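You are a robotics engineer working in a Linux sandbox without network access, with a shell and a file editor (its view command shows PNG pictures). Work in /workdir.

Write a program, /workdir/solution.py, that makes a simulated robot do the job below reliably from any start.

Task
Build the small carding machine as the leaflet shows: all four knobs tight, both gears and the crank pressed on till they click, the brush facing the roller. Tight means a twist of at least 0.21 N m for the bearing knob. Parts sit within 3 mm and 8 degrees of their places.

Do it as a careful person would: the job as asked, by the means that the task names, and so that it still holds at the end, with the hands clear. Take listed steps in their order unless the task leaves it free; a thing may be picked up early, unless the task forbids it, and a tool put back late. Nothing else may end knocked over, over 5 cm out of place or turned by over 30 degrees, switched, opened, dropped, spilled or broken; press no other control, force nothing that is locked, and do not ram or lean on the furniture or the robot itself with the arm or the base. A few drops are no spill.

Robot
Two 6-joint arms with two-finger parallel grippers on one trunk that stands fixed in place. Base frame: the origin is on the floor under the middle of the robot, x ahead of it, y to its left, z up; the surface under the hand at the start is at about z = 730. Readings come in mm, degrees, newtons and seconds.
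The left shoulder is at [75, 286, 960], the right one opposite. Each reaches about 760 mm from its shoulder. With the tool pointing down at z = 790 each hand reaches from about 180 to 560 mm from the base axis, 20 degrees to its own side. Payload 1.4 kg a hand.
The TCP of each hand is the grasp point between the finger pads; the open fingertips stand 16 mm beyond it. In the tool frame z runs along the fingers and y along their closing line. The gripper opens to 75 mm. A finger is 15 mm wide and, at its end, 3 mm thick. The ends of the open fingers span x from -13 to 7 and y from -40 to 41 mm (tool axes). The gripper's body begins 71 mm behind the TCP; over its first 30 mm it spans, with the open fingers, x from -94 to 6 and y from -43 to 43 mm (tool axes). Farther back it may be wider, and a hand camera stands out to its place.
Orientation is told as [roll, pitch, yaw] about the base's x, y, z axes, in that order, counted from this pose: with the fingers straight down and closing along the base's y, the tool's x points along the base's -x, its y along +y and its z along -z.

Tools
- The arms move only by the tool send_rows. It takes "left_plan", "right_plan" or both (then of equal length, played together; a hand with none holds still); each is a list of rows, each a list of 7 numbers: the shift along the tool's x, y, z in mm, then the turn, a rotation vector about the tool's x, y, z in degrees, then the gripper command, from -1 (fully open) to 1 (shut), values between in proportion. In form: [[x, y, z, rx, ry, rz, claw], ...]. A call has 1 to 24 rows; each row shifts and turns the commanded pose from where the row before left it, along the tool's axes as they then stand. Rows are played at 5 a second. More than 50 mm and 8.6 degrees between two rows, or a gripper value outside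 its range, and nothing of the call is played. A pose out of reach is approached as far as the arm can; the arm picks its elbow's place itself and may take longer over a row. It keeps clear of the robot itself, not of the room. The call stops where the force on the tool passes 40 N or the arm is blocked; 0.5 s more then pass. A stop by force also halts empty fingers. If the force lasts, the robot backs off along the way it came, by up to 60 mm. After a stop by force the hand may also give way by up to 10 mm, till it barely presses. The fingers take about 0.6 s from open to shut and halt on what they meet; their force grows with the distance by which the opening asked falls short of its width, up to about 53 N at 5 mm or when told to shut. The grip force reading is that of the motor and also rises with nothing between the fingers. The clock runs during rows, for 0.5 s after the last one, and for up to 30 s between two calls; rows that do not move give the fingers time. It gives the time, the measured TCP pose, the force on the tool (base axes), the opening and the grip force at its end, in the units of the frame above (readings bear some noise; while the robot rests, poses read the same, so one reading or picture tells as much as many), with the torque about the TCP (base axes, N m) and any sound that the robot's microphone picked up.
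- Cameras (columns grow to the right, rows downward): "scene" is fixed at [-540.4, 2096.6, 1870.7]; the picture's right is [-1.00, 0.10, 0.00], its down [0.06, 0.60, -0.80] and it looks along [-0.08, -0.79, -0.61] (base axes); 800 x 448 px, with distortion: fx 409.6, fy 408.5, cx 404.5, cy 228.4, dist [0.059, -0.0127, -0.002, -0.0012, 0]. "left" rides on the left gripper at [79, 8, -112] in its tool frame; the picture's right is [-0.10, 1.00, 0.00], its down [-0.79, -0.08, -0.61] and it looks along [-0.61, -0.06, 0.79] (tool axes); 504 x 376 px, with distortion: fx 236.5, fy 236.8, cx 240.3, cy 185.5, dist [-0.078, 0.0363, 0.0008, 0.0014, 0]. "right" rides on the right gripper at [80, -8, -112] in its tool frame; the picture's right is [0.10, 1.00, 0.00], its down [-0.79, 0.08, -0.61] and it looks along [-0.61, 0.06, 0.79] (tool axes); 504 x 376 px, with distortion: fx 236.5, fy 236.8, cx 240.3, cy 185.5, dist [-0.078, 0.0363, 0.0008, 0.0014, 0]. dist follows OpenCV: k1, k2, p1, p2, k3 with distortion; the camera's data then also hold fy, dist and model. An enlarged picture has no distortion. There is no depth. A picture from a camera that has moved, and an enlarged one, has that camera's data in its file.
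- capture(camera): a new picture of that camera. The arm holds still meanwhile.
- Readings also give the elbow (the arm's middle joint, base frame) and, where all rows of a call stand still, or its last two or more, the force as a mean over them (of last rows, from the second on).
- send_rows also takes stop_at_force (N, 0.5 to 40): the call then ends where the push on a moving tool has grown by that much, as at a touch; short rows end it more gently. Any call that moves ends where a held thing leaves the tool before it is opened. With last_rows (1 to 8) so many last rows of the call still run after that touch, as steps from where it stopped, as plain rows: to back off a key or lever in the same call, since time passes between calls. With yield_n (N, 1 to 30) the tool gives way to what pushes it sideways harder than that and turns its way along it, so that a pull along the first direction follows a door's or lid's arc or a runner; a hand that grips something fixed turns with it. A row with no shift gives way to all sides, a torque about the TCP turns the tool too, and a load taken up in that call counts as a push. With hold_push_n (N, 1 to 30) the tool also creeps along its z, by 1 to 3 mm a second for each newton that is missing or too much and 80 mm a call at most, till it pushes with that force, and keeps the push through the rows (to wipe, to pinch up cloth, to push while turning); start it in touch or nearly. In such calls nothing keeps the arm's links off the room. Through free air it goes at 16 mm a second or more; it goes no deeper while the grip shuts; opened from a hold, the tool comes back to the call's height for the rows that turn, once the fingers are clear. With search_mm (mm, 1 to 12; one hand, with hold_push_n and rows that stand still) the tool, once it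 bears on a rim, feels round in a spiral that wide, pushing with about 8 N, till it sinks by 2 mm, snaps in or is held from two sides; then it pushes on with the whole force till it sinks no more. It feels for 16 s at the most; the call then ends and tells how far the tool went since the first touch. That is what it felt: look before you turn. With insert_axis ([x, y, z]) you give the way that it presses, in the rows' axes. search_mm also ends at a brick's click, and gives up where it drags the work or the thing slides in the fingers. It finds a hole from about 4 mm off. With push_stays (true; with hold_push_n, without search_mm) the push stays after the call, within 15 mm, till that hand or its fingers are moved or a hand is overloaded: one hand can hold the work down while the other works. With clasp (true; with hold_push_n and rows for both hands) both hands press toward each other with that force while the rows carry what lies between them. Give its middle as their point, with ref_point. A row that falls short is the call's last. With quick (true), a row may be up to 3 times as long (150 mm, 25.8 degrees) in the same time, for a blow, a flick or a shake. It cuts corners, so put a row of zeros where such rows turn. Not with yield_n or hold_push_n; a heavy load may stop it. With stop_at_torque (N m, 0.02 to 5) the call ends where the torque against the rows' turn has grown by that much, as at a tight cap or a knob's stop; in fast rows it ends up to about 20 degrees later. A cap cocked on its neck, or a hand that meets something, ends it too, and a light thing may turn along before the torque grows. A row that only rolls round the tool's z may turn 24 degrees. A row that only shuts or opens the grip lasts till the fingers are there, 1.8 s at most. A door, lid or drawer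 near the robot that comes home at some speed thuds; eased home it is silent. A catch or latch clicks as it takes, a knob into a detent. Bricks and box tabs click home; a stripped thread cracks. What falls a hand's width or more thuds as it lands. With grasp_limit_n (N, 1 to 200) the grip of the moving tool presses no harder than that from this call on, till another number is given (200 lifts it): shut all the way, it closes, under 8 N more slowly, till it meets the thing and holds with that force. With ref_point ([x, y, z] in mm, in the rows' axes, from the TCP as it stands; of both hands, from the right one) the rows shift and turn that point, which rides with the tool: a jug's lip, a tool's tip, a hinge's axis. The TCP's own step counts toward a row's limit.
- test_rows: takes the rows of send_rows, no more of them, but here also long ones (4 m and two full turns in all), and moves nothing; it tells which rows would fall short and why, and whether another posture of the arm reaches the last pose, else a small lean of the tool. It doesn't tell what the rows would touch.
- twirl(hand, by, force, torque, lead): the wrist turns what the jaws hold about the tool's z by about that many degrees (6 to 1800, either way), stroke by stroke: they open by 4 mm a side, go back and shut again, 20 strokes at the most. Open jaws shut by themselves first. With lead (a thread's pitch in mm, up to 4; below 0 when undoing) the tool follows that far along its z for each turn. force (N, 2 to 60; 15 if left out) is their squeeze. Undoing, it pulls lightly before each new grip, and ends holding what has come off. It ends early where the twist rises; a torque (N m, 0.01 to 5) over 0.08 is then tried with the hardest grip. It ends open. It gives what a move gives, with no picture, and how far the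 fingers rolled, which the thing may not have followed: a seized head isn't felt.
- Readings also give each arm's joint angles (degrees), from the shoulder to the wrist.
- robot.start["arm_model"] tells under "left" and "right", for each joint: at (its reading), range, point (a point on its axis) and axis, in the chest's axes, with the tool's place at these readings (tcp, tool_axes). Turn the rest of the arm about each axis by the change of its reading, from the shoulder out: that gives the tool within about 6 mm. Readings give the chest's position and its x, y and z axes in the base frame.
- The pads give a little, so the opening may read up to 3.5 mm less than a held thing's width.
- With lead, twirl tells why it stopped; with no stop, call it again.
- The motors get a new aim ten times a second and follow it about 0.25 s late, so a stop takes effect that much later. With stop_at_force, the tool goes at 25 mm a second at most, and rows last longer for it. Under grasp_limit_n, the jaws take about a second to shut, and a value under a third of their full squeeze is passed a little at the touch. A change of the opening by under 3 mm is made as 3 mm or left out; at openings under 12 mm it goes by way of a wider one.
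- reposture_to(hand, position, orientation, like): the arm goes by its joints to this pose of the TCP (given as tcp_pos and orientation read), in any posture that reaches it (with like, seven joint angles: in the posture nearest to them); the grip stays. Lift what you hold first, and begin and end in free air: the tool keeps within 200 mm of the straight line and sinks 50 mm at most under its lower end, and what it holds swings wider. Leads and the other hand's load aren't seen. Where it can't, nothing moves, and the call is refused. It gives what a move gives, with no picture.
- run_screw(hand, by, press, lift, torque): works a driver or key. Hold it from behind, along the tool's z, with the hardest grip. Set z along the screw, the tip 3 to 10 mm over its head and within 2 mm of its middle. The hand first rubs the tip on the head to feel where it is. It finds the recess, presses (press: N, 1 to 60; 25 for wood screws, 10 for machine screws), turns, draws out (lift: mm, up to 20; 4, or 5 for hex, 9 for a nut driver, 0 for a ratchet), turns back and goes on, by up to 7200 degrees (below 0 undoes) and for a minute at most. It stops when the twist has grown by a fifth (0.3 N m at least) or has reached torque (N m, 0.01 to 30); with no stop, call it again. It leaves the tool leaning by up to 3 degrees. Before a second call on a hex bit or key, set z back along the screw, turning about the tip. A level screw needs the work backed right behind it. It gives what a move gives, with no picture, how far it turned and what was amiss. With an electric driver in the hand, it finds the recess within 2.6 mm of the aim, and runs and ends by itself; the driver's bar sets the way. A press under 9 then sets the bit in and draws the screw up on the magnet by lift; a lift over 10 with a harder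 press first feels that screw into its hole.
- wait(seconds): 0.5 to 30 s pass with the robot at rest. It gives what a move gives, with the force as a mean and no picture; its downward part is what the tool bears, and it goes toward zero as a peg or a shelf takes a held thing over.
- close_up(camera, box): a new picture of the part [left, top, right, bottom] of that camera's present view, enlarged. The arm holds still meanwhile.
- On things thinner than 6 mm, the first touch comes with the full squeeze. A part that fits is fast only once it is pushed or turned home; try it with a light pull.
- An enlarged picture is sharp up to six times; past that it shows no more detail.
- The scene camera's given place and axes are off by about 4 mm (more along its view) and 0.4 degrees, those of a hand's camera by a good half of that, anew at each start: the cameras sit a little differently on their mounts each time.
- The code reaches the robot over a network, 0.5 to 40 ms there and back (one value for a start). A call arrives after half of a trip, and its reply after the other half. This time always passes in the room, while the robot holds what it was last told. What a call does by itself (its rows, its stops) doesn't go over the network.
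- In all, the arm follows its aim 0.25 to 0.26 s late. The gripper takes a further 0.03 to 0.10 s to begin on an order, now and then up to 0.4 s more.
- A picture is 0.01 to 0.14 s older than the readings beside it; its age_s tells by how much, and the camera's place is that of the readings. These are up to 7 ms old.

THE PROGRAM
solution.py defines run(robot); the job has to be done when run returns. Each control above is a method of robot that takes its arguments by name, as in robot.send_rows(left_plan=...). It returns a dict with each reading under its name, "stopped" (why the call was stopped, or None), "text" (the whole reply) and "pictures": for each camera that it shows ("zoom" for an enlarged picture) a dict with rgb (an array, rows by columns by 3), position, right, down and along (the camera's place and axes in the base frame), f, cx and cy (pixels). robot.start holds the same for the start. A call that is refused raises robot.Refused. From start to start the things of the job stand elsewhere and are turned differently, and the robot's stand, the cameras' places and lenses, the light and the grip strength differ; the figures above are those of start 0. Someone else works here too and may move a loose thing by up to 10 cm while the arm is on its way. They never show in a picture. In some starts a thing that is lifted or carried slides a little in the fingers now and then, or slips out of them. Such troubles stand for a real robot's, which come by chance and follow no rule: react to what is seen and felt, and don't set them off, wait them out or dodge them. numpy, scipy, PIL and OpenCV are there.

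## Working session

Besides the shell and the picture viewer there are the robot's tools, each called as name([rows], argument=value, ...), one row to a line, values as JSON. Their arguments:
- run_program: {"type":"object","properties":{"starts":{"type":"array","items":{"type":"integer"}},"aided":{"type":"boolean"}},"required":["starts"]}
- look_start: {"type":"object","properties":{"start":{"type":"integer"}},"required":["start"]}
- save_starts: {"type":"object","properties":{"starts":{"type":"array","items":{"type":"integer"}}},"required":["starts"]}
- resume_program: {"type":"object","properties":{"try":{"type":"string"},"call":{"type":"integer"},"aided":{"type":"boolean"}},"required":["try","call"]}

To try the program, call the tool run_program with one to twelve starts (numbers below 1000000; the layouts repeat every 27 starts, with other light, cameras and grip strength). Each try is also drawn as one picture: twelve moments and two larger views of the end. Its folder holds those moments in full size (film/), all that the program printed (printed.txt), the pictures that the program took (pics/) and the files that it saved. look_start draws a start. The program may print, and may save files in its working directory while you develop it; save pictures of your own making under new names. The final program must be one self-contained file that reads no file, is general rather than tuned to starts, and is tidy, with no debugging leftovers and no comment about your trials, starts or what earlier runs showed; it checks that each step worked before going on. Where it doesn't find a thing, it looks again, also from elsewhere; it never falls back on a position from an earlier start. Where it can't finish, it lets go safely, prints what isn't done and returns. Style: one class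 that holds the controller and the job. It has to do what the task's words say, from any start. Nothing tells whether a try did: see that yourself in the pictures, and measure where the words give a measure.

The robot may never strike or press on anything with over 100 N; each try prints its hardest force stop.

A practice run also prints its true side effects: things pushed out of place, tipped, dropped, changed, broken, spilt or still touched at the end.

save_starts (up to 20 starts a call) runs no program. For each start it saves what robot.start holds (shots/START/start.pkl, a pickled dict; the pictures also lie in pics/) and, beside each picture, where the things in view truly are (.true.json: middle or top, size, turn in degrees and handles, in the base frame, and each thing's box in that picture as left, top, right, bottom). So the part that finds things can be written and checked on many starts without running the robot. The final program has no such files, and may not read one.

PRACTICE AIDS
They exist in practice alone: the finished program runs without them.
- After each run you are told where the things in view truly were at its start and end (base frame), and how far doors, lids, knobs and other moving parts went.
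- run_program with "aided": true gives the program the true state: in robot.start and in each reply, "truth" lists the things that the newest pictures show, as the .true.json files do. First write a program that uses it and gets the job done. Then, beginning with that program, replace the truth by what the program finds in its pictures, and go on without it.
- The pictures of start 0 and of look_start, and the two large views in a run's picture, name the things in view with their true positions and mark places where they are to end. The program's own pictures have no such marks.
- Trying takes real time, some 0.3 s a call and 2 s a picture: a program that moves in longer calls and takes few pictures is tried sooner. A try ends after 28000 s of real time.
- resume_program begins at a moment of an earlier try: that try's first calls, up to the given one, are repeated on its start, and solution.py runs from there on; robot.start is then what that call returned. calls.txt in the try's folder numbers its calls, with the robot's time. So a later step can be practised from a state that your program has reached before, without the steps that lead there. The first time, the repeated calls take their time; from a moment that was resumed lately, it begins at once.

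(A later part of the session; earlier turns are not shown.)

```bash
cd /workdir; cat dev/src/j_job.py dev/src/i_handling.py
```

```text
    # ------------------------------------------------------------ the job

    def prepare(self):
        """Find the board, turning the arms to other sides if need be, and then the parts on it."""
        swings = [25, 50, 5]
        while not self.find_bench([self.snap(hand) for hand in SIDE]):
            if not swings:
                raise Trouble('the board is not to be seen')
            swing = swings.pop(0)
            for hand in SIDE:
                with contextlib.suppress(Trouble):
                    self.go_to(hand, self.rest_joints(hand) + swing * np.eye(6)[0])
        for kind in LOOSE:
            self.add_thing(kind, self.bench, np.eye(4), np.ones(6))
        for hand in SIDE:
            self.rest(hand)
        self.survey()

    def choose(self, place):
        """The part that is in a hand or on the seat already, or else the one that is most easily brought there."""
        parts = [t for t in self.named(place.kind) if not any(t is other.part for other in self.seats)]
        if any(t.lost for t in parts):
            self.survey()
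        parts = [t for t in parts if not t.lost]
        if not parts:
            raise Trouble(f'no {place.kind} is to be seen')
        for thing in parts:
            if len(parts) == 1 or isinstance(thing.parent, str) or length(self.offset(thing, place)).max() < 70:
                return thing
        ends, grips = self.end_costs(parts[0], place), GRIPS[place.kind]
        return min(parts, key=lambda t: min((grips.cost + cost + np.minimum(ends[hand], 30)).min()
                                            for hand, cost in self.start_costs(t).items()))

    def mount(self, place):
        """Fill one seat of the leaflet, starting over after each trouble."""
        self.clicked = False
        for attempt in range(TRIES):
            try:
                if attempt:
                    self.recover(attempt % 3 == 0)
                return self.fit_part(place)
            except Trouble as trouble:
                print(f'{place.name}: {trouble}')
        raise Trouble(f'the {place.name} could not be fitted')

    def fit_part(self, place):
        self.stage(place)
        if place.axle is not None and not any(arm.load for arm in self.arms.values()):
            self.vacate([(FORECOURT, self.where(self.frame))])
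        thing = self.choose(place)
        self.make_sure(thing)
        if not self.is_on(thing, place):
            self.fetch(thing, place)
            self.review(thing, place, self.set_on(thing, place))
            if not self.is_on(thing, place):
                thing.checked = False
                raise Trouble(f'the {place.name} does not sit right')
        if place.kind == 'knob':
            self.screw(thing, place)
        if place.axle is not None and not self.clicked:
            self.press(thing, place)
        self.fasten(thing, place)

    def fasten(self, thing, place):
        """Count a part as mounted: from now on it rides on the frame, on its seat."""
        doubt = [0.9, 0.4, 0.2, 0.1, 0.1, 0.3] if 'roller' in place.kind else [0.4, 0.4, 0.2, 0.3, 0.3, 0.3]
        self.believe(thing, self.frame, inverse(self.where(self.frame)) @ self.target(place), doubt)
        place.part = thing

    def withdraw(self, hand):
        """Take a hand back, letting go of all but its load. A load that has gone is looked for below where it was."""
        arm, thing = self.arms[hand], self.arms[hand].load
        if thing and not self.holds(hand, arm.width):
            arm.load, thing.lost, thing.checked = None, True, False
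            below = self.heights()(thing.model, self.where(thing)[None], np.ones(1, int))[0]
            self.believe(thing, self.bench, inverse(self.where(self.bench)) @ below, np.ones(6))
        if not arm.load and arm.claw == 1:
            self.fingers(hand, self.opening(hand) + SPARE)
        self.rest(hand)

    def recover(self, afresh):
        """Get the hands clear and the frame's place right after a trouble; afresh, a held part is laid down too."""
        for hand in SIDE:
            with contextlib.suppress(Trouble):
                self.withdraw(hand)
        self.find_frame()
        for arm in self.arms.values():
            if arm.load and afresh:
                self.put_down(arm.load)

    def check(self):
        """Look the machine over. A seat whose part only rests on it, and has gone, counts as empty again."""
        self.match(self.find_frame(), self.with_riders(self.frame))
        for place in self.seats:
            thing = place.part
            if place.kind in ('chute', 'pick', 'brush') and thing.mass > 10 and thing.support < 0.4:
                place.part = None
                self.inspect(thing)
                if self.is_on(thing, place):
                    self.fasten(thing, place)

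    def clear_away(self):
        """Lay down whatever is still held and take both hands back."""
        for hand, arm in self.arms.items():
            for _ in range(3):
                with contextlib.suppress(Trouble):
                    self.withdraw(hand)
                    if arm.load:
                        self.put_down(arm.load)
                        self.rest(hand)

    def build(self):
        """Work through the leaflet, and tell what came of it."""
        try:
            self.prepare()
            for _ in range(2):
                for place in self.seats:
                    if place.part is None:
                        self.mount(place)
                self.check()
                if all(place.part for place in self.seats):
                    break
        except Trouble as trouble:
            print(f'Stopped: {trouble}.')
        self.clear_away()
        missing = [place.name for place in self.seats if place.part is None]
        print('Not done: ' + ', '.join(missing) if missing else 'The carding machine is built.')


def run(robot):
    CardingMachineBuilder(robot).build()


    # ------------------------------------------------------------ handling a part

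    def views_of(self, thing, hands, spots=()):
        """From each camera, a view of a thing with its surroundings and enlarged ones of the spots it can see."""
        T, views = self.where(thing), []
        for hand in hands:
            views.append(self.snap(hand, carry(T, thing.model.centre + (thing.model.extent + 25) * CUBE)))
            for spot in spots:
                pixel = self.project(views[-1], carry(inverse(self.camera(hand)), [spot]))
                if length(thing.model.extent) > 40 and self.in_view(views[-1], pixel)[0]:
                    views.insert(0, self.snap(hand, spot + 20 * CUBE))
        return views

    def holds(self, hand, width):
        return max(width - 7.5, 0.35 * width) < self.opening(hand) < width + 3

    def watch(self, thing, hands, spots=()):
        """Measure anew how a held part sits in the fingers, and how it stands to what is round it."""
        if not self.holds(thing.parent, self.arms[thing.parent].width):
            raise Trouble(f'the {thing.kind} has left the fingers')
        views = self.views_of(thing, hands, spots)
        for slid in (1, 4, 8):
            self.loosen(thing, slid * SLIP, 10 * Z)
            self.absorb(views)
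            if thing.support > FOUND or thing.mass < 12:
                return
            self.mistrust(thing.parent)
        raise Trouble(f'the {thing.kind} is not seen in the fingers')

    def grasp(self, thing, hold):
        """Take a part from the other hand, or take it up from where it lies."""
        hand, giver = hold.hand, thing.parent if isinstance(thing.parent, str) else None
        arm, spot, planned = self.arms[hand], [10 * Z], self.where(thing)
        lean = 0 if giver else LEANS[self.lean_costs(hand, thing, hold.tool[None], np.array([hold.width]), LEANS).argmin()]
        tool, wide = askew(hold.tool, lean), hold.width + SPARE + abs(lean) / 3
        self.fingers(hand, wide)
        self.travel(hand, self.joints_for(hand, planned @ tool @ pose(-BACK_OFF * Z))[0])
        for back in (BACK_OFF, 0):
            self.settle(hand, self.where(thing) @ tool @ pose(-back * Z), spot, 1 + back / 10)
            if giver:
                self.watch(thing, SIDE)
            else:
                self.loosen(thing, [2, 2, 0.5, 1, 1, 1] if back else [0.5] * 6)
                self.absorb(self.views_of(thing, [hand]))
                if back and (thing.support < FOUND or length(difference(planned, self.where(thing))) > 12):
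                    thing.checked = False
                    raise Trouble(f'the {thing.kind} is not where it was')
        self.settle(hand, self.where(thing) @ tool, spot, 1.0)
        self.fingers(hand, 0)
        if not (self.holds(hand, hold.width) or self.holds(hand, hold.width + abs(lean) / 3)):
            self.fingers(hand, wide)
            self.back_off(hand)
            thing.checked = False
            raise Trouble(f'the grip on the {thing.kind} missed')
        way, held = self.way_out(thing), inverse(self.where(hand)) @ self.where(thing) @ hold.tool
        squared = pose(held[:3, 3] * [1, 0, 1], turning(np.degrees(np.cross(held[:3, 1], Y))) @ held[:3, :3])
        self.believe(thing, hand, squared @ inverse(hold.tool), [0.1] * 6)
        self.loosen(thing, [0.5, 0.4, 0.5 + abs(lean) / 5, 0.8, 1, 0.8], 10 * Z)
        arm.load, arm.width, thing.left_at = thing, hold.width, None
        if giver:
            self.arms[giver].load = None
            self.fingers(giver, self.arms[giver].width + SPARE)
            self.back_off(giver)
        else:
            self.glide(hand, shifted(self.where(hand), way + abs(lean) / 2 * Z), 5)
        self.watch(thing, SIDE if giver else [hand])

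    def back_off(self, hand):
        self.glide(hand, self.where(hand) @ pose(-BACK_OFF * Z))

    def release(self, thing, parent):
        """Open the fingers and draw the hand back; the part then rides on parent."""
        hand = thing.parent
        self.believe(thing, parent, inverse(self.where(parent)) @ self.where(thing), [1, 1, 2, 2, 2, 1])
        self.arms[hand].load, thing.left_at = None, (parent, thing.local)
        self.fingers(hand, self.arms[hand].width + SPARE)
        self.back_off(hand)

    def free_spots(self, model, sides, keep_off):
        """Poses at which a part can lie flat with room round it, also off the (model, pose) pairs in keep_off."""
        bench, set_down, count = self.where(self.bench), self.heights(), 6000
        R = spin(2, self.random.uniform(0, 360, count)) @ sides[self.random.integers(len(sides), size=count)]
        places = carry(bench, self.random.uniform([-160, -540, 0], [160, 640, 0], (count, 3)))
        poses = set_down(model, pose(places, R) @ pose(-model.centre), np.zeros(count, int))
        x, y, _ = np.abs(np.moveaxis(carry(inverse(bench) @ poses, model.cloud[::3]), -1, 0))
        poses = poses[(x < 162).all(1) & ((y < 437).all(1) | (y > 440).all(1))]
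        for shift in [0 * X, *spin(2, np.arange(0, 360, 45)) @ (20 * X)]:
            poses = poses[set_down(model, shifted(poses, shift), np.ones(len(poses), int))[:, 2, 3] < poses[:, 2, 3] + 1]
        return poses[self.room_off(model, poses, keep_off) > 26]

    @staticmethod
    def room_off(model, poses, keep_off):
        """How far a part at each of some poses stays from all the (model, pose) pairs in keep_off."""
        gaps = np.full(len(poses), np.inf)
        for other, T in keep_off:
            points = carry(inverse(T) @ poses, model.cloud[::3])
            gaps = np.minimum(gaps, distance(other, points.reshape(-1, 3)).reshape(points.shape[:2]).min(1))
        return gaps

    def vacate(self, keep_off):
        """Lay aside the loose parts that are in the way of the (model, pose) pairs in keep_off."""
        for thing in self.things:
            if thing.kind in LOOSE and thing.parent is self.bench and not thing.lost:
                if self.room_off(thing.model, self.where(thing)[None], keep_off)[0] < 14:
                    self.relocate(thing, keep_off)

    def put_down(self, thing, sides=None, keep_off=()):
        """Lay a held part on a free spot in easy reach, on one of the given sides or else little turned."""
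        hand = thing.parent
        if sides is None:
            sides = Rotation.create_group('O').as_matrix()
            sides = sides[np.argsort(-(sides[:, 2] @ self.where(thing)[2, :3]))[:8]]
        poses = self.free_spots(thing.model, sides, keep_off)
        tools = poses @ inverse(thing.local)
        costs = self.hold_costs(hand, tools, np.full(len(tools), self.arms[hand].width), 40 * Z, [thing])
        costs += 3 * (1 - poses[:, 2, 2]) + np.abs(poses[:, 0, 3] - 420) / 40
        costs += length(difference(tools, self.where(hand)[None])) / 150
        if not np.isfinite(costs).any():
            raise Trouble(f'there is no free spot for the {thing.kind}')
        goal = poses[costs.argmin()]
        self.travel(hand, self.joints_for(hand, shifted(goal, 25 * Z) @ inverse(thing.local))[0])
        self.watch(thing, [hand])
        self.settle(hand, shifted(goal, 6 * Z) @ inverse(thing.local), carry(thing.local, [thing.model.centre]), 2.5)
        self.glide(hand, shifted(goal, -2 * Z) @ inverse(thing.local), 3)
        self.release(thing, self.bench)
        thing.checked = False

    def relocate(self, thing, keep_off=()):
        """Take a part up with the easiest grip and lay it down elsewhere, on the same side."""
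        self.make_sure(thing)
        grips, starts, side = GRIPS[thing.kind], self.start_costs(thing), self.where(thing)[None, :3, :3]
        hand = min(SIDE, key=lambda hand: (grips.cost + starts[hand]).min())
        best = (grips.cost + starts[hand]).argmin()
        if np.isinf(starts[hand][best]):
            raise Trouble(f'the {thing.kind} is out of reach')
        self.grasp(thing, SimpleNamespace(hand=hand, tool=grips.tool[best], width=grips.width[best]))
        self.put_down(thing, side, keep_off)

    def hand_over(self, thing, hold):
        """Pass a part to the other hand in the given grip, if there is a place where the hands can meet for that."""
        giver, taker = thing.parent, hold.hand
        poses, own = self.meeting_poses(thing, 12000), inverse(thing.local)
        cost = (self.meeting_costs(giver, poses, own[None]) + self.meeting_costs(taker, poses, hold.tool[None]))[:, 0]
        for k in np.argsort(cost)[:min(np.isfinite(cost).sum(), 40)]:
            q = self.joints_for(giver, poses[k] @ own)[0]
            taking = self.joints_for(taker, poses[k] @ hold.tool @ pose(np.outer([0, -BACK_OFF], Z)))[0]
            centres, radii = self.arm_shape(giver, q)
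            room = min(self.clearance(giver, q[None], with_load=True)[0], self.clearance(taker, taking).min(),
                       self.arms_gap(*self.arm_shape(taker, taking), centres[radii > 20], radii[radii > 20]).min() + 10)
            if room > 25:
                self.rest(taker)
                self.travel(giver, q)
                self.grasp(thing, hold)
                return

    def fetch(self, thing, place):
        """Get a part into a hand, in a grip with which it can be put on its seat."""
        grips, ends = GRIPS[thing.kind], self.end_costs(thing, place)
        if all(np.isinf(costs).all() for costs in ends.values()):
            raise Trouble(f'the place of the {place.name} is out of reach')
        if isinstance(thing.parent, str):
            self.watch(thing, [thing.parent])
        for _ in range(8):
            hand = thing.parent
            if not isinstance(hand, str):
                self.make_sure(thing)
                holds = self.plan(thing, self.start_costs(thing), ends)
                if holds:
                    self.grasp(thing, holds[0])
                else:
                    self.relocate(thing)
                continue
            turned = grips.turns @ inverse(thing.local)
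            costs = self.seat_costs(hand, thing, place, turned, np.full(len(turned), self.arms[hand].width))
            ends['held'] = costs.min()
            holds = self.plan(thing, {side: np.full(len(grips.cost), np.inf) for side in SIDE}, ends)
            if len(holds) == 1:
                thing.local = inverse(turned[costs.argmin()])
                return
            if holds:
                self.hand_over(thing, holds[1])
            else:
                self.put_down(thing)
        raise Trouble(f'there is no good grip on the {thing.kind}')

    def post_watcher(self, thing, spots, way):
        """Bring the free hand's camera to where it sees the spots from another side. Gives the cameras to use."""
        hand = thing.parent
        points = (spots[:, None] + 9 * CUBE).reshape(-1, 3)
        sight = unit(points.mean(0) - self.camera(hand)[:3, 3])
        for q in self.viewpoints(OTHER[hand], points, (230, 300, 380, 470), [self.frame], [sight, -Z], way)[:4]:
            with contextlib.suppress(Trouble):
                self.go_to(OTHER[hand], q)
                return list(SIDE)
        return [hand]

    def engage(self, thing, place):
        """Line a held part up with its seat and feel it in by a few millimetres. Gives the cameras that see it."""
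        hand, way = thing.parent, self.where(self.frame)[:3, :3] @ place.way
        bite = min(place.entry - place.rest + 2, 9)

        def tool(short):
            return self.target(place, short) @ inverse(thing.local)

        def spots():
            return carry(self.target(place, place.entry), place.spots)

        self.travel(hand, self.joints_for(hand, tool(place.entry + HOVER))[0])
        hands = self.post_watcher(thing, spots(), way)
        self.watch(thing, hands)
        if self.frame.support < 0.42 and not self.frame.checked:
            raise Trouble('the frame is not where it was')
        for _ in range(5):
            self.settle(hand, tool(place.entry + 8), carry(thing.local, place.spots), 1.8, way)
            self.watch(thing, hands, spots())
            self.settle(hand, tool(place.entry + 1), carry(thing.local, place.spots), 0.8, way, (4.5, 2))
            bottom = tool(place.entry - bite)
            self.glide(hand, bottom, 2.5)
            for radius in (1.5, 3):
                if (self.where(hand) - bottom)[:3, 3] @ way > bite - 4.5:
                    self.stir(hand, tool(place.entry - 2), way, radius, spots().mean(0), FEEL)
                    self.glide(hand, bottom, 2.5)
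            self.watch(thing, hands)
            short, aside = self.offset(thing, place)
            if short.max() < place.entry - 2.5 and aside.max() < 2.5:
                return hands
            self.glide(hand, tool(place.entry + HOVER))
        raise Trouble(f'the {thing.kind} does not go in')

    def stir(self, hand, goal, way, radius, point, force):
        """Circle about a pose in a spiral that opens and closes again, bearing lightly against way at a point."""
        across, rows = unit(np.cross(way, [0.1, 1, 0.1])), np.arange(20)[:, None]
        angle, size = rows * 2 * np.pi / 6.5, radius * np.interp(rows, (0, 7, 15, 19), (0.4, 1, 1, 0))
        self.trace(hand, shifted(goal, size * (np.cos(angle) * across + np.sin(angle) * np.cross(way, across))),
                   np.interp(rows, (0, 2, 17, 19), (0.3, 1, 1, 0)) * self.effort(hand, -force * way, point))

    def set_on(self, thing, place):
        """Put a held part on its seat and let go."""
        hand = thing.parent
        hands = self.engage(thing, place)
        way = self.where(self.frame)[:3, :3] @ place.way
        bottom = self.target(place, place.rest - 2) @ inverse(thing.local)
        self.glide(hand, bottom, 4)
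        if (self.where(hand) - bottom)[:3, 3] @ way > 5 or place.axle is not None:
            self.stir(hand, bottom, way, 1.2, carry(self.where(thing), place.spots).mean(0), 2 * FEEL)
        self.release(thing, self.frame)
        self.loosen(self.frame, BUDGE / 2)
        self.frame.checked = False
        return hands

    def review(self, thing, place, hands):
        """See whether a part that was let go stayed where the fingers left it or settled on its seat."""
        views = self.views_of(thing, hands)
        thing.lost = True
        self.absorb(views)
        short = 0 if place.axle is None else self.offset(thing, place)[0][0]
        trials = [self.try_pose(thing, T, views, [1, 1, 1.5, 2, 2, 1]) for T in (self.where(thing), self.target(place, short))]
        best = self.best_guise(thing, max(trials, key=lambda trial: trial.evidence), views)
        self.restore(best.state)
        if best.support < FOUND:
            thing.checked = False
            raise Trouble(f'the {place.name} is not seen in its place')

    def is_on(self, thing, place):
        """Whether a part sits on its seat, or far enough on it to be screwed or pressed home."""
        short, aside = self.offset(thing, place)
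        allowed = place.entry - 3 if place.rest else 1.8
        return not isinstance(thing.parent, str) and np.abs(short).max() < allowed and aside.max() < 2.5
```

```bash
cd /workdir; cat dev/src/i_screwing.py dev/src/i_tpress.py dev/src/i_udrag.py dev/src/h_planning.py
```

```text
    # ------------------------------------------------------------ screwing

    def best_stroke(self, thing, place):
        """The hand, and its tool poses on the frame, that turn a knob clockwise farthest in one go."""
        grips, frame, options = GRIPS['knob'], self.where(self.frame), []
        tools = place.home @ grips.tool.reshape(len(grips.turns), -1, 4, 4)[:, grips.cost[:len(grips.cost) // len(grips.turns)] == 0]
        for hand in SIDE:
            q, room = self.joints_for(hand, frame @ shifted(tools, np.outer([-2, 7], Z)[:, None, None]))
            free = room.min(0) > 14
            for level in q:
                if free.any():
                    free[free] = self.clearance(hand, level[free], KNOB_OPENING, [thing], beyond=9) > 4
            ahead = np.cumprod([np.roll(free, k, 0) for k in range(16)], 0).sum(0)
            merit = ahead - tools[..., 2, 2]
            turn, grip = np.unravel_index(merit.argmax(), merit.shape)
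            options.append((merit.max(), hand, tools[turn, grip], 15 * (ahead[turn, grip] - 1)))
        _, hand, first, sweep = max(options, key=lambda option: option[0])
        if sweep < 30:
            raise Trouble(f'no room to turn the {place.name}')
        turns = pose(R=spin(2, -np.linspace(0, sweep, 2 * sweep // 15 + 1)))
        return hand, place.home @ turns @ inverse(place.home) @ first, sweep

    def knob_height(self, thing, place, hand):
        """Measure how far a knob on its stud still is from its seat."""
        self.believe(thing, self.frame, shifted(place.home, self.offset(thing, place)[0] * Z), [0.2, 0.2, 1.5, 0.5, 0.5, 0.1])
        self.absorb(self.views_of(thing, [hand]))
        if thing.support < FOUND:
            thing.checked = False
            raise Trouble(f'the {place.name} is not seen on its stud')
        return self.offset(thing, place)[0][0]

    def screw(self, thing, place):
        """Run a knob down its stud, stroke by stroke, till it takes the twist."""
        hand, stroke, sweep = self.best_stroke(thing, place)
        height = self.offset(thing, place)[0][0]

        def tools():
            return self.where(self.frame) @ shifted(stroke, (height - 2) * Z)

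        self.rest(OTHER[hand])
        self.fingers(hand, KNOB_OPENING)
        self.travel(hand, self.joints_for(hand, shifted(tools()[0], 20 * Z))[0])
        for count in range(int(2 * 360 * place.rest / PITCH / sweep) + 5):
            if count % 4 == 0:
                height = self.knob_height(thing, place, hand)
            self.settle(hand, tools()[0], [8 * Z], 2.5)
            stride = 2 if height > 1.2 else 1
            if self.trace(hand, tools()[stride::stride], opening=0, stop_at_torque=TWIST, quick=stride > 1):
                height = max(height - PITCH * sweep / 360, 0)
                thing.local = shifted(place.home, height * Z)
            else:
                resisted = 'torque' in (self.reading['stopped'] or '') and self.holds(hand, 28)
                self.fingers(hand, KNOB_OPENING)
                height = self.knob_height(thing, place, hand)
                if resisted and height < 0.8:
                    self.glide(hand, shifted(self.where(hand), 25 * Z))
                    return
            reached = length(difference(tools(), self.aimed(hand)[None])).argmin()
            self.trace(hand, tools()[:reached + 1:3][::-1], opening=KNOB_OPENING, quick=True)
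        raise Trouble(f'the {place.name} does not get tight')



    # ------------------------------------------------------------ pressing

    def bearings(self, hand, face, force, run=0.0):
        """Tool poses on a face (z outward) whose fingertips bear on it either side of its middle, with their costs.

        The face gives way by run.
        """
        around, tilt = grid(np.arange(0, 360, 15), np.arange(-45, 46, 15))
        tips = np.c_[-6 * np.sign(tilt), 0 * tilt, 16 + 0 * tilt]
        tools = pose(R=spin(2, around) @ spin(1, 180 + tilt)) @ pose(-tips)
        near, way, widths = face @ pose(4 * Z) @ tools, face[:3, 2], np.full(len(tools), STRADDLE - SPARE)
        loose = [t for t in self.things if t.parent is self.frame and not any(t is place.part for place in self.seats)]
        costs = np.maximum(self.hold_costs(hand, near, widths, 10 * way, ()),
                           self.hold_costs(hand, shifted(near, -run * way), widths, 10 * way, loose))
        for k in np.flatnonzero(np.isfinite(costs)):
            q = self.joints_for(hand, near[k])[0]
            effort = self.effort(hand, -force * way, face[:3, 3], q)
            room = slack(self.as_read(hand, q) + effort)
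            costs[k] += np.abs(effort).max() / 1.5 + self.random.uniform(0, 1) + (40 / room if room > 3 else np.inf)
        best = np.argsort(costs)[:min(np.isfinite(costs).sum(), 30)]
        return [SimpleNamespace(hand=hand, tool=tools[k], tip=tips[k], cost=costs[k],
                                shape=self.arm_shape(hand, self.joints_for(hand, near[k])[0], STRADDLE)) for k in best]

    def pair_of_bearings(self, top, hub, run):
        """The best way for one hand to bear down on the face top while the other pushes on the face hub."""
        pairs = [pair for hand in SIDE for pair in itertools.product(
            self.bearings(hand, top, HOLD_DOWN), self.bearings(OTHER[hand], hub, PUSHES[0], run))]
        for down, push in sorted(pairs, key=lambda pair: pair[0].cost + pair[1].cost):
            if self.arms_gap(down.shape[0][None], down.shape[1], *push.shape)[0] > 28:
                return down, push
        raise Trouble('there is no room for both hands to press')

    def bear(self, hand, tool, face, newtons):
        """Hold the tool at a pose and push against a face, with one force for each row."""
        efforts = np.outer(newtons, self.effort(hand, -face[:3, 2], face[:3, 3]))
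        return self.trace(hand, np.array([tool] * len(efforts)), efforts)

    def press(self, thing, place):
        """Push a part along its axle till it clicks, while the other hand holds the frame down by the nearest knob."""
        short = self.offset(thing, place)[0][0]
        knob = min((other for other in self.seats if other.kind == 'knob'),
                   key=lambda other: length(other.home[:3, 3] - place.home[:3, 3]))

        def top():
            return self.where(knob.part) @ pose(33 * Z)

        def hub(out=short):
            return self.target(place, out) @ pose(-place.spots[0], spin(1, -90))

        down, push = self.pair_of_bearings(top(), hub(), short)
        self.rest(push.hand)
        for bearing, face in ((down, top), (push, hub)):
            self.fingers(bearing.hand, STRADDLE)
            self.go_to(bearing.hand, self.joints_for(bearing.hand, face() @ pose(14 * Z) @ bearing.tool)[0])
            self.absorb(self.views_of(thing, [bearing.hand]))
        for bearing, face in ((down, top), (push, hub)):
            self.settle(bearing.hand, face() @ bearing.tool, [bearing.tip], 1.2, face()[:3, 2], (6, 3))
        try:
            for force in PUSHES:
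                self.bear(down.hand, top() @ down.tool, top(), np.linspace(5, HOLD_DOWN, 6))
                self.glide(push.hand, hub(2) @ push.tool, 3)
                self.bear(push.hand, hub(2) @ push.tool, hub(2), np.interp(range(12), (0, 5, 6, 11), (4, force, force, 0)))
                self.ease(down.hand, top() @ down.tool)
                if self.clicked:
                    return
            raise Trouble(f'the {place.name} does not click')
        finally:
            for bearing, face in ((push, hub), (down, top)):
                self.ease(bearing.hand, face() @ pose(14 * Z) @ bearing.tool)
            self.loosen(self.frame, BUDGE)


    # ------------------------------------------------------------ moving the frame

    def station(self, place):
        """Where the frame should stand for a seat to be in reach; None if it may stay.

        For the parts that lie across the far rail, a distant frame comes as near as the holders let it, with its
        left end first. For the rest it goes back to where it stood, or nearly so.
        """
        bench = self.where(self.bench)
        ahead = (bench @ FRAME_HOME)[0, 3]
        if max(ahead, self.where(self.frame)[0, 3]) < 560 or self.seats.index(place) > self.seats.index(self.seat_of('knob')):
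            return None
        if self.seats.index(place) >= self.seats.index(self.seat_of('washer')):
            return bench @ shifted(FRAME_HOME, -np.interp(ahead, (535, 585), (0, 28)) * X)
        nearer, turn = (np.interp(ahead, (535, 585, 635, 685), values) for values in ((0, 55, 58, 48), (0, 14, 24, 36)))
        return bench @ nudged(FRAME_HOME, [-nearer, 0, 0, 0, 0, turn])

    def seat_of(self, kind):
        return next(place for place in self.seats if place.kind == kind)

    def stage(self, place):
        """Bring the frame to its station for a seat, one end at a time, with the loose parts out of its way."""
        goal = self.station(place)
        if goal is None or place.kind == 'knob':
            return
        for tolerance in (14, 8, 8, 8, 10, 12):
            start = self.where(self.frame)
            misses = (carry(goal, NEAR_STUDS) - carry(start, NEAR_STUDS)) @ goal[:3, 0]
            if np.abs(misses).max() < tolerance:
                return
            sweep = [(self.frame.model, nudged(start, share * difference(start, goal))) for share in (0.35, 0.7, 1.05)]
            for arm in self.arms.values():
                if arm.load:
                    self.put_down(arm.load, keep_off=sweep)
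            self.vacate(sweep)
            end = np.where(np.abs(misses) < tolerance, np.inf, np.abs(misses)).argmin()
            self.drag(NEAR_STUDS[end], (misses[end] + 0.13 * misses[1 - end]) * unit(goal[:3, 0] + start[:3, 0]))
            self.find_frame()

    def stud_grip(self, stud, way):
        """The hand, and its tool pose on the frame, with which a stud is best drawn along way."""
        grips, options = pose(stud) @ STUD_GRIPS, []
        tools, widths = self.where(self.frame) @ grips, np.full(len(grips), 6.0)
        for hand in SIDE:
            costs = np.maximum(self.hold_costs(hand, tools, widths, 0 * Z, ()),
                               self.hold_costs(hand, shifted(tools, way), widths, -way, self.with_riders(self.frame)))
            for k in np.flatnonzero(np.isfinite(costs)):
                q = self.joints_for(hand, shifted(tools[k], way))[0]
                effort = self.effort(hand, DRAG * unit(way), tools[k, :3, 3] + way, q)
                if slack(self.as_read(hand, q) + 1.5 * effort) > 10:
                    options.append((costs[k] + np.abs(effort).max() / 2 + grips[k, 2, 3] / 8, hand, grips[k]))
        if not options:
            raise Trouble('there is no hold on the frame')
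        return min(options, key=lambda option: option[0])[1:]

    def drag(self, stud, way):
        """Take the frame by a stud and draw that end of it along way, with as much force as that turns out to need."""
        frame = self.frame
        hand, grip = self.stud_grip(stud, way)
        self.fingers(hand, 6 + SPARE)
        self.travel(hand, self.joints_for(hand, self.where(frame) @ grip @ pose(-BACK_OFF * Z))[0])
        for back in (BACK_OFF, 0):
            self.absorb([self.snap(hand, (self.where(frame) @ grip)[:3, 3] + 70 * CUBE)])
            self.settle(hand, self.where(frame) @ grip @ pose(-back * Z), [12 * Z], 1.5 + back / 10)
        self.fingers(hand, 0)
        start = self.where(hand)
        if self.holds(hand, 6):
            goal, force, count = shifted(start, way), DRAG * unit(way), int(length(way) / 5) + 3
            line = shifted(start, np.outer(np.linspace(0, 1, count), way))
            for _ in range(4):
                effort = self.effort(hand, force, line[-1, :3, 3], self.joints_for(hand, line[-1])[0])
                moving = self.trace(hand, line, np.outer(np.minimum(np.arange(1, len(line) + 1) / 3, 1), effort) if len(line) > 2 else effort)
                left = (goal - self.where(hand))[:3, 3] * [1, 1, 0]
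                if not moving or left @ unit(way) < 4:
                    break
                force, line = force + 0.25 * left * min(1, 12 / length(left)), np.array([goal] * 2)
            self.ease(hand, self.where(hand))
        pivot = carry(self.where(frame), [stud * [0, -0.7, 0]])[0]
        before, after = (unit((T[:3, 3] - pivot) * [1, 1, 0]) for T in (start, self.where(hand)))
        turned = pose(pivot, spin(2, np.degrees(np.arcsin(np.cross(before, after)[2])))) @ pose(-pivot) @ self.where(frame)
        self.believe(frame, self.bench, inverse(self.where(self.bench)) @ turned, [5, 4, 0, 0, 0, 3])
        self.fingers(hand, 6 + SPARE)
        self.back_off(hand)

    # ------------------------------------------------------------ choosing grips

    def hold_costs(self, hand, tools, widths, way, without):
        """What it costs to stand at each tool pose, to back off from it, and to draw the part out along way."""
        stages = np.stack([tools, tools @ pose(-BACK_OFF * Z), shifted(tools, way / 2), shifted(tools, way)])
        q, room = self.joints_for(hand, stages)
        room, costs = room.min(0), np.full(len(tools), np.inf)
        body = carry(tools, [[-44, 0, -110]])[:, 0]
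        left = np.flatnonzero((room > 7) & (body[:, 2] > self.where(self.bench)[2, 3] + 25))
        gap = np.full(len(tools), np.inf)
        for stage in q:
            if len(left):
                found = self.clearance(hand, stage[left], widths[left] + SPARE, without, beyond=9)
                gap[left] = np.minimum(gap[left], found)
                left = left[found > 0.5]
        if len(left):
            sight = carry(tools[left], np.linspace(self.arms[hand].mount[:3, 3], 10 * Z, 12)[:-2])
            hidden = self.gaps(sight, 0.0, without) < 2
            hidden |= distance(TRUNK, sight.reshape(-1, 3)).reshape(len(left), -1).min(1) < 15
            costs[left] = strain(room[left]) + 4 * np.exp(-gap[left] / 2.5) + 1.5 * (1 + tools[left, 2, 2]) + 6 * hidden
        return costs

    def way_out(self, thing):
        """The shift that frees a part from its seat or from what stands round it."""
        T, frame = self.where(thing), self.where(self.frame)
        for place in (place for place in self.seats if place.kind == thing.kind):
            short, aside = self.offset(thing, place)
            if short.min() < place.entry and aside.max() < 4:
                return frame[:3, :3] @ place.way * (place.entry - short.min() + HOVER)
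        rises = np.arange(15, 80, 10)
        free = self.gaps(carry(shifted(T, np.outer(rises, Z)), thing.model.cloud), 0.0, [thing]) > 8
        return rises[free.argmax()] * Z

    def target(self, place, short=0.0):
        """Where a part belongs when it is short of its seat; gears and crank go by their roller as it lies."""
        goal = shifted(place.home, short * place.way)
        if place.axle is None:
            return self.where(self.frame) @ goal
        roller = self.seats[place.axle]
        return self.where(roller.part) @ inverse(roller.home) @ goal

    def offset(self, thing, place):
        """How far the spots of a part are short of its seat, and how far to the side of it."""
        on_frame = place.home @ inverse(self.target(place)) @ self.where(thing) @ GRIPS[thing.kind].turns
        miss = carry(on_frame, place.spots) - carry(place.home, place.spots)
        miss = miss[length(miss).max(1).argmin()]
        short = miss @ place.way
        return short, length(miss - np.outer(short, place.way))

    def seat_costs(self, hand, thing, place, tools, widths):
        """What it costs to bring a part to its seat with each of the grips."""
        way = self.where(self.frame)[:3, :3] @ place.way * (place.entry - place.rest + HOVER)
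        return self.hold_costs(hand, self.target(place, place.rest) @ tools, widths, way, [thing])

    def end_costs(self, thing, place):
        """For each hand and grip, the cost at the seat of the best grip of that family."""
        grips, costs = GRIPS[thing.kind], {}
        for hand in SIDE:
            each = self.seat_costs(hand, thing, place, grips.tool, grips.width)
            costs[hand] = np.tile(each.reshape(len(grips.turns), -1).min(0), len(grips.turns))
        return costs

    def lean_costs(self, hand, thing, tools, widths, leans):
        """Costs (lean, grip) of taking a part up from where it lies."""
        tools, way = self.where(thing) @ tools, self.way_out(thing)
        return np.array([self.hold_costs(hand, askew(tools, lean), widths + abs(lean) / 3, way, [thing]) + abs(lean) / 2
                         for lean in leans])

    def start_costs(self, thing):
        """For each hand and grip, the cost of taking a part up; askew, if there is no good square grip."""
        grips = GRIPS[thing.kind]
        for leans in (LEANS[:1], LEANS):
            costs = {hand: self.lean_costs(hand, thing, grips.tool, grips.width, leans).min(0) for hand in SIDE}
            if min((grips.cost + cost).min() for cost in costs.values()) < 10:
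                break
        return costs

    def meeting_poses(self, thing, count):
        """Poses in the free air between the arms at which a part might change hands."""
        places = self.random.uniform([260, -110, 890], [420, 110, 1000], (count, 3))
        return pose(places, Rotation.random(count, self.random).as_matrix()) @ pose(-thing.model.centre)

    def meeting_costs(self, hand, poses, tools):
        """Costs (pose, grip) of holding a part in the air with each of the grips."""
        held = poses[:, None] @ tools
        room = np.minimum(self.joints_for(hand, held)[1], self.joints_for(hand, held @ pose(-BACK_OFF * Z))[1])
        crossing = SIDE[hand] * held[..., 1, 2]
        fit = (room > 15) & (held[..., 2, 2] < 0.35) & (crossing < 0.3)
        return np.where(fit, strain(np.maximum(room, 15)) + crossing + 1, np.inf)

    @staticmethod
    def hands_apart(tools, widths, other_tools, other_widths):
        """The room between two hands on one part, for each pair of grips."""
        radii = HAND_SPHERES[:, 3] + 0.06 * (14 - HAND_SPHERES[:, 2])
        others = carry(other_tools, hand_centres(other_widths + SPARE)).reshape(-1, 3)
        return np.array([((cdist(own, others) - radii[:, None]).min(0).reshape(len(other_tools), -1) - radii).min(1)
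                         for own in carry(tools, hand_centres(widths + SPARE))])

    def plan(self, thing, starts, ends):
        """The cheapest run of holds (hand, tool pose on the part, width) that brings a part to its seat, if any."""
        grips, nodes = GRIPS[thing.kind], {}
        for hand in SIDE:
            noise = self.random.uniform(0, 3, len(grips.cost))
            ranks = [np.argsort(grips.cost + cost + noise)[:count]
                     for cost, count in ((starts[hand], 45), (ends[hand], 60), (noise, 45))]
            chosen = np.unique(np.concatenate(ranks + [[(grips.cost + starts[hand] + ends[hand]).argmin()]]))
            nodes[hand] = SimpleNamespace(tool=grips.tool[chosen], width=grips.width[chosen], cost=grips.cost[chosen],
                                          start=starts[hand][chosen], end=ends[hand][chosen])
        if isinstance(thing.parent, str):
            own, width = nodes[thing.parent], self.arms[thing.parent].width
            own.tool[0], own.width[0], own.cost[0], own.start[0] = inverse(thing.local), width, 0, 0
            own.end[0] = ends['held']
        runs = {hand: [(cost, [(hand, k)]) for k, cost in enumerate(n.cost + n.start)] for hand, n in nodes.items()}
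        best, links = (TOO_COSTLY, []), None
        for handovers in range(3):
            done = [(cost + end, run) for hand in SIDE for (cost, run), end in zip(runs[hand], nodes[hand].end)]
            best = min([best] + done, key=lambda item: item[0])
            if best[0] < (handovers + 1) * (HANDOVER + 4) or handovers == 2:
                break
            links = links or self.links(thing, nodes)
            totals = {hand: np.array([cost for cost, _ in runs[OTHER[hand]]])[:, None] + links[hand] for hand in SIDE}
            runs = {hand: [(totals[hand][i, k] + nodes[hand].cost[k], runs[OTHER[hand]][i][1] + [(hand, k)])
                           for k, i in enumerate(totals[hand].argmin(0))] for hand in SIDE}
        return [SimpleNamespace(hand=hand, tool=nodes[hand].tool[k], width=nodes[hand].width[k], cost=best[0])
                for hand, k in best[1]]

    def links(self, thing, nodes):
        """For each taking hand, the cost (giver's grip, taker's grip) of a handover."""
        left, right, poses = nodes['left'], nodes['right'], self.meeting_poses(thing, 1500)
        effort = np.full((len(left.tool), len(right.tool)), np.inf)
        for a, b in zip(self.meeting_costs('left', poses, left.tool), self.meeting_costs('right', poses, right.tool)):
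            effort = np.minimum(effort, a[:, None] + b)
        apart = self.hands_apart(left.tool, left.width, right.tool, right.width)
        cost = np.where(apart > 2, HANDOVER + effort + 5 * np.exp(-np.abs(apart) / 4), np.inf)
        return {'right': cost, 'left': cost.T}
```

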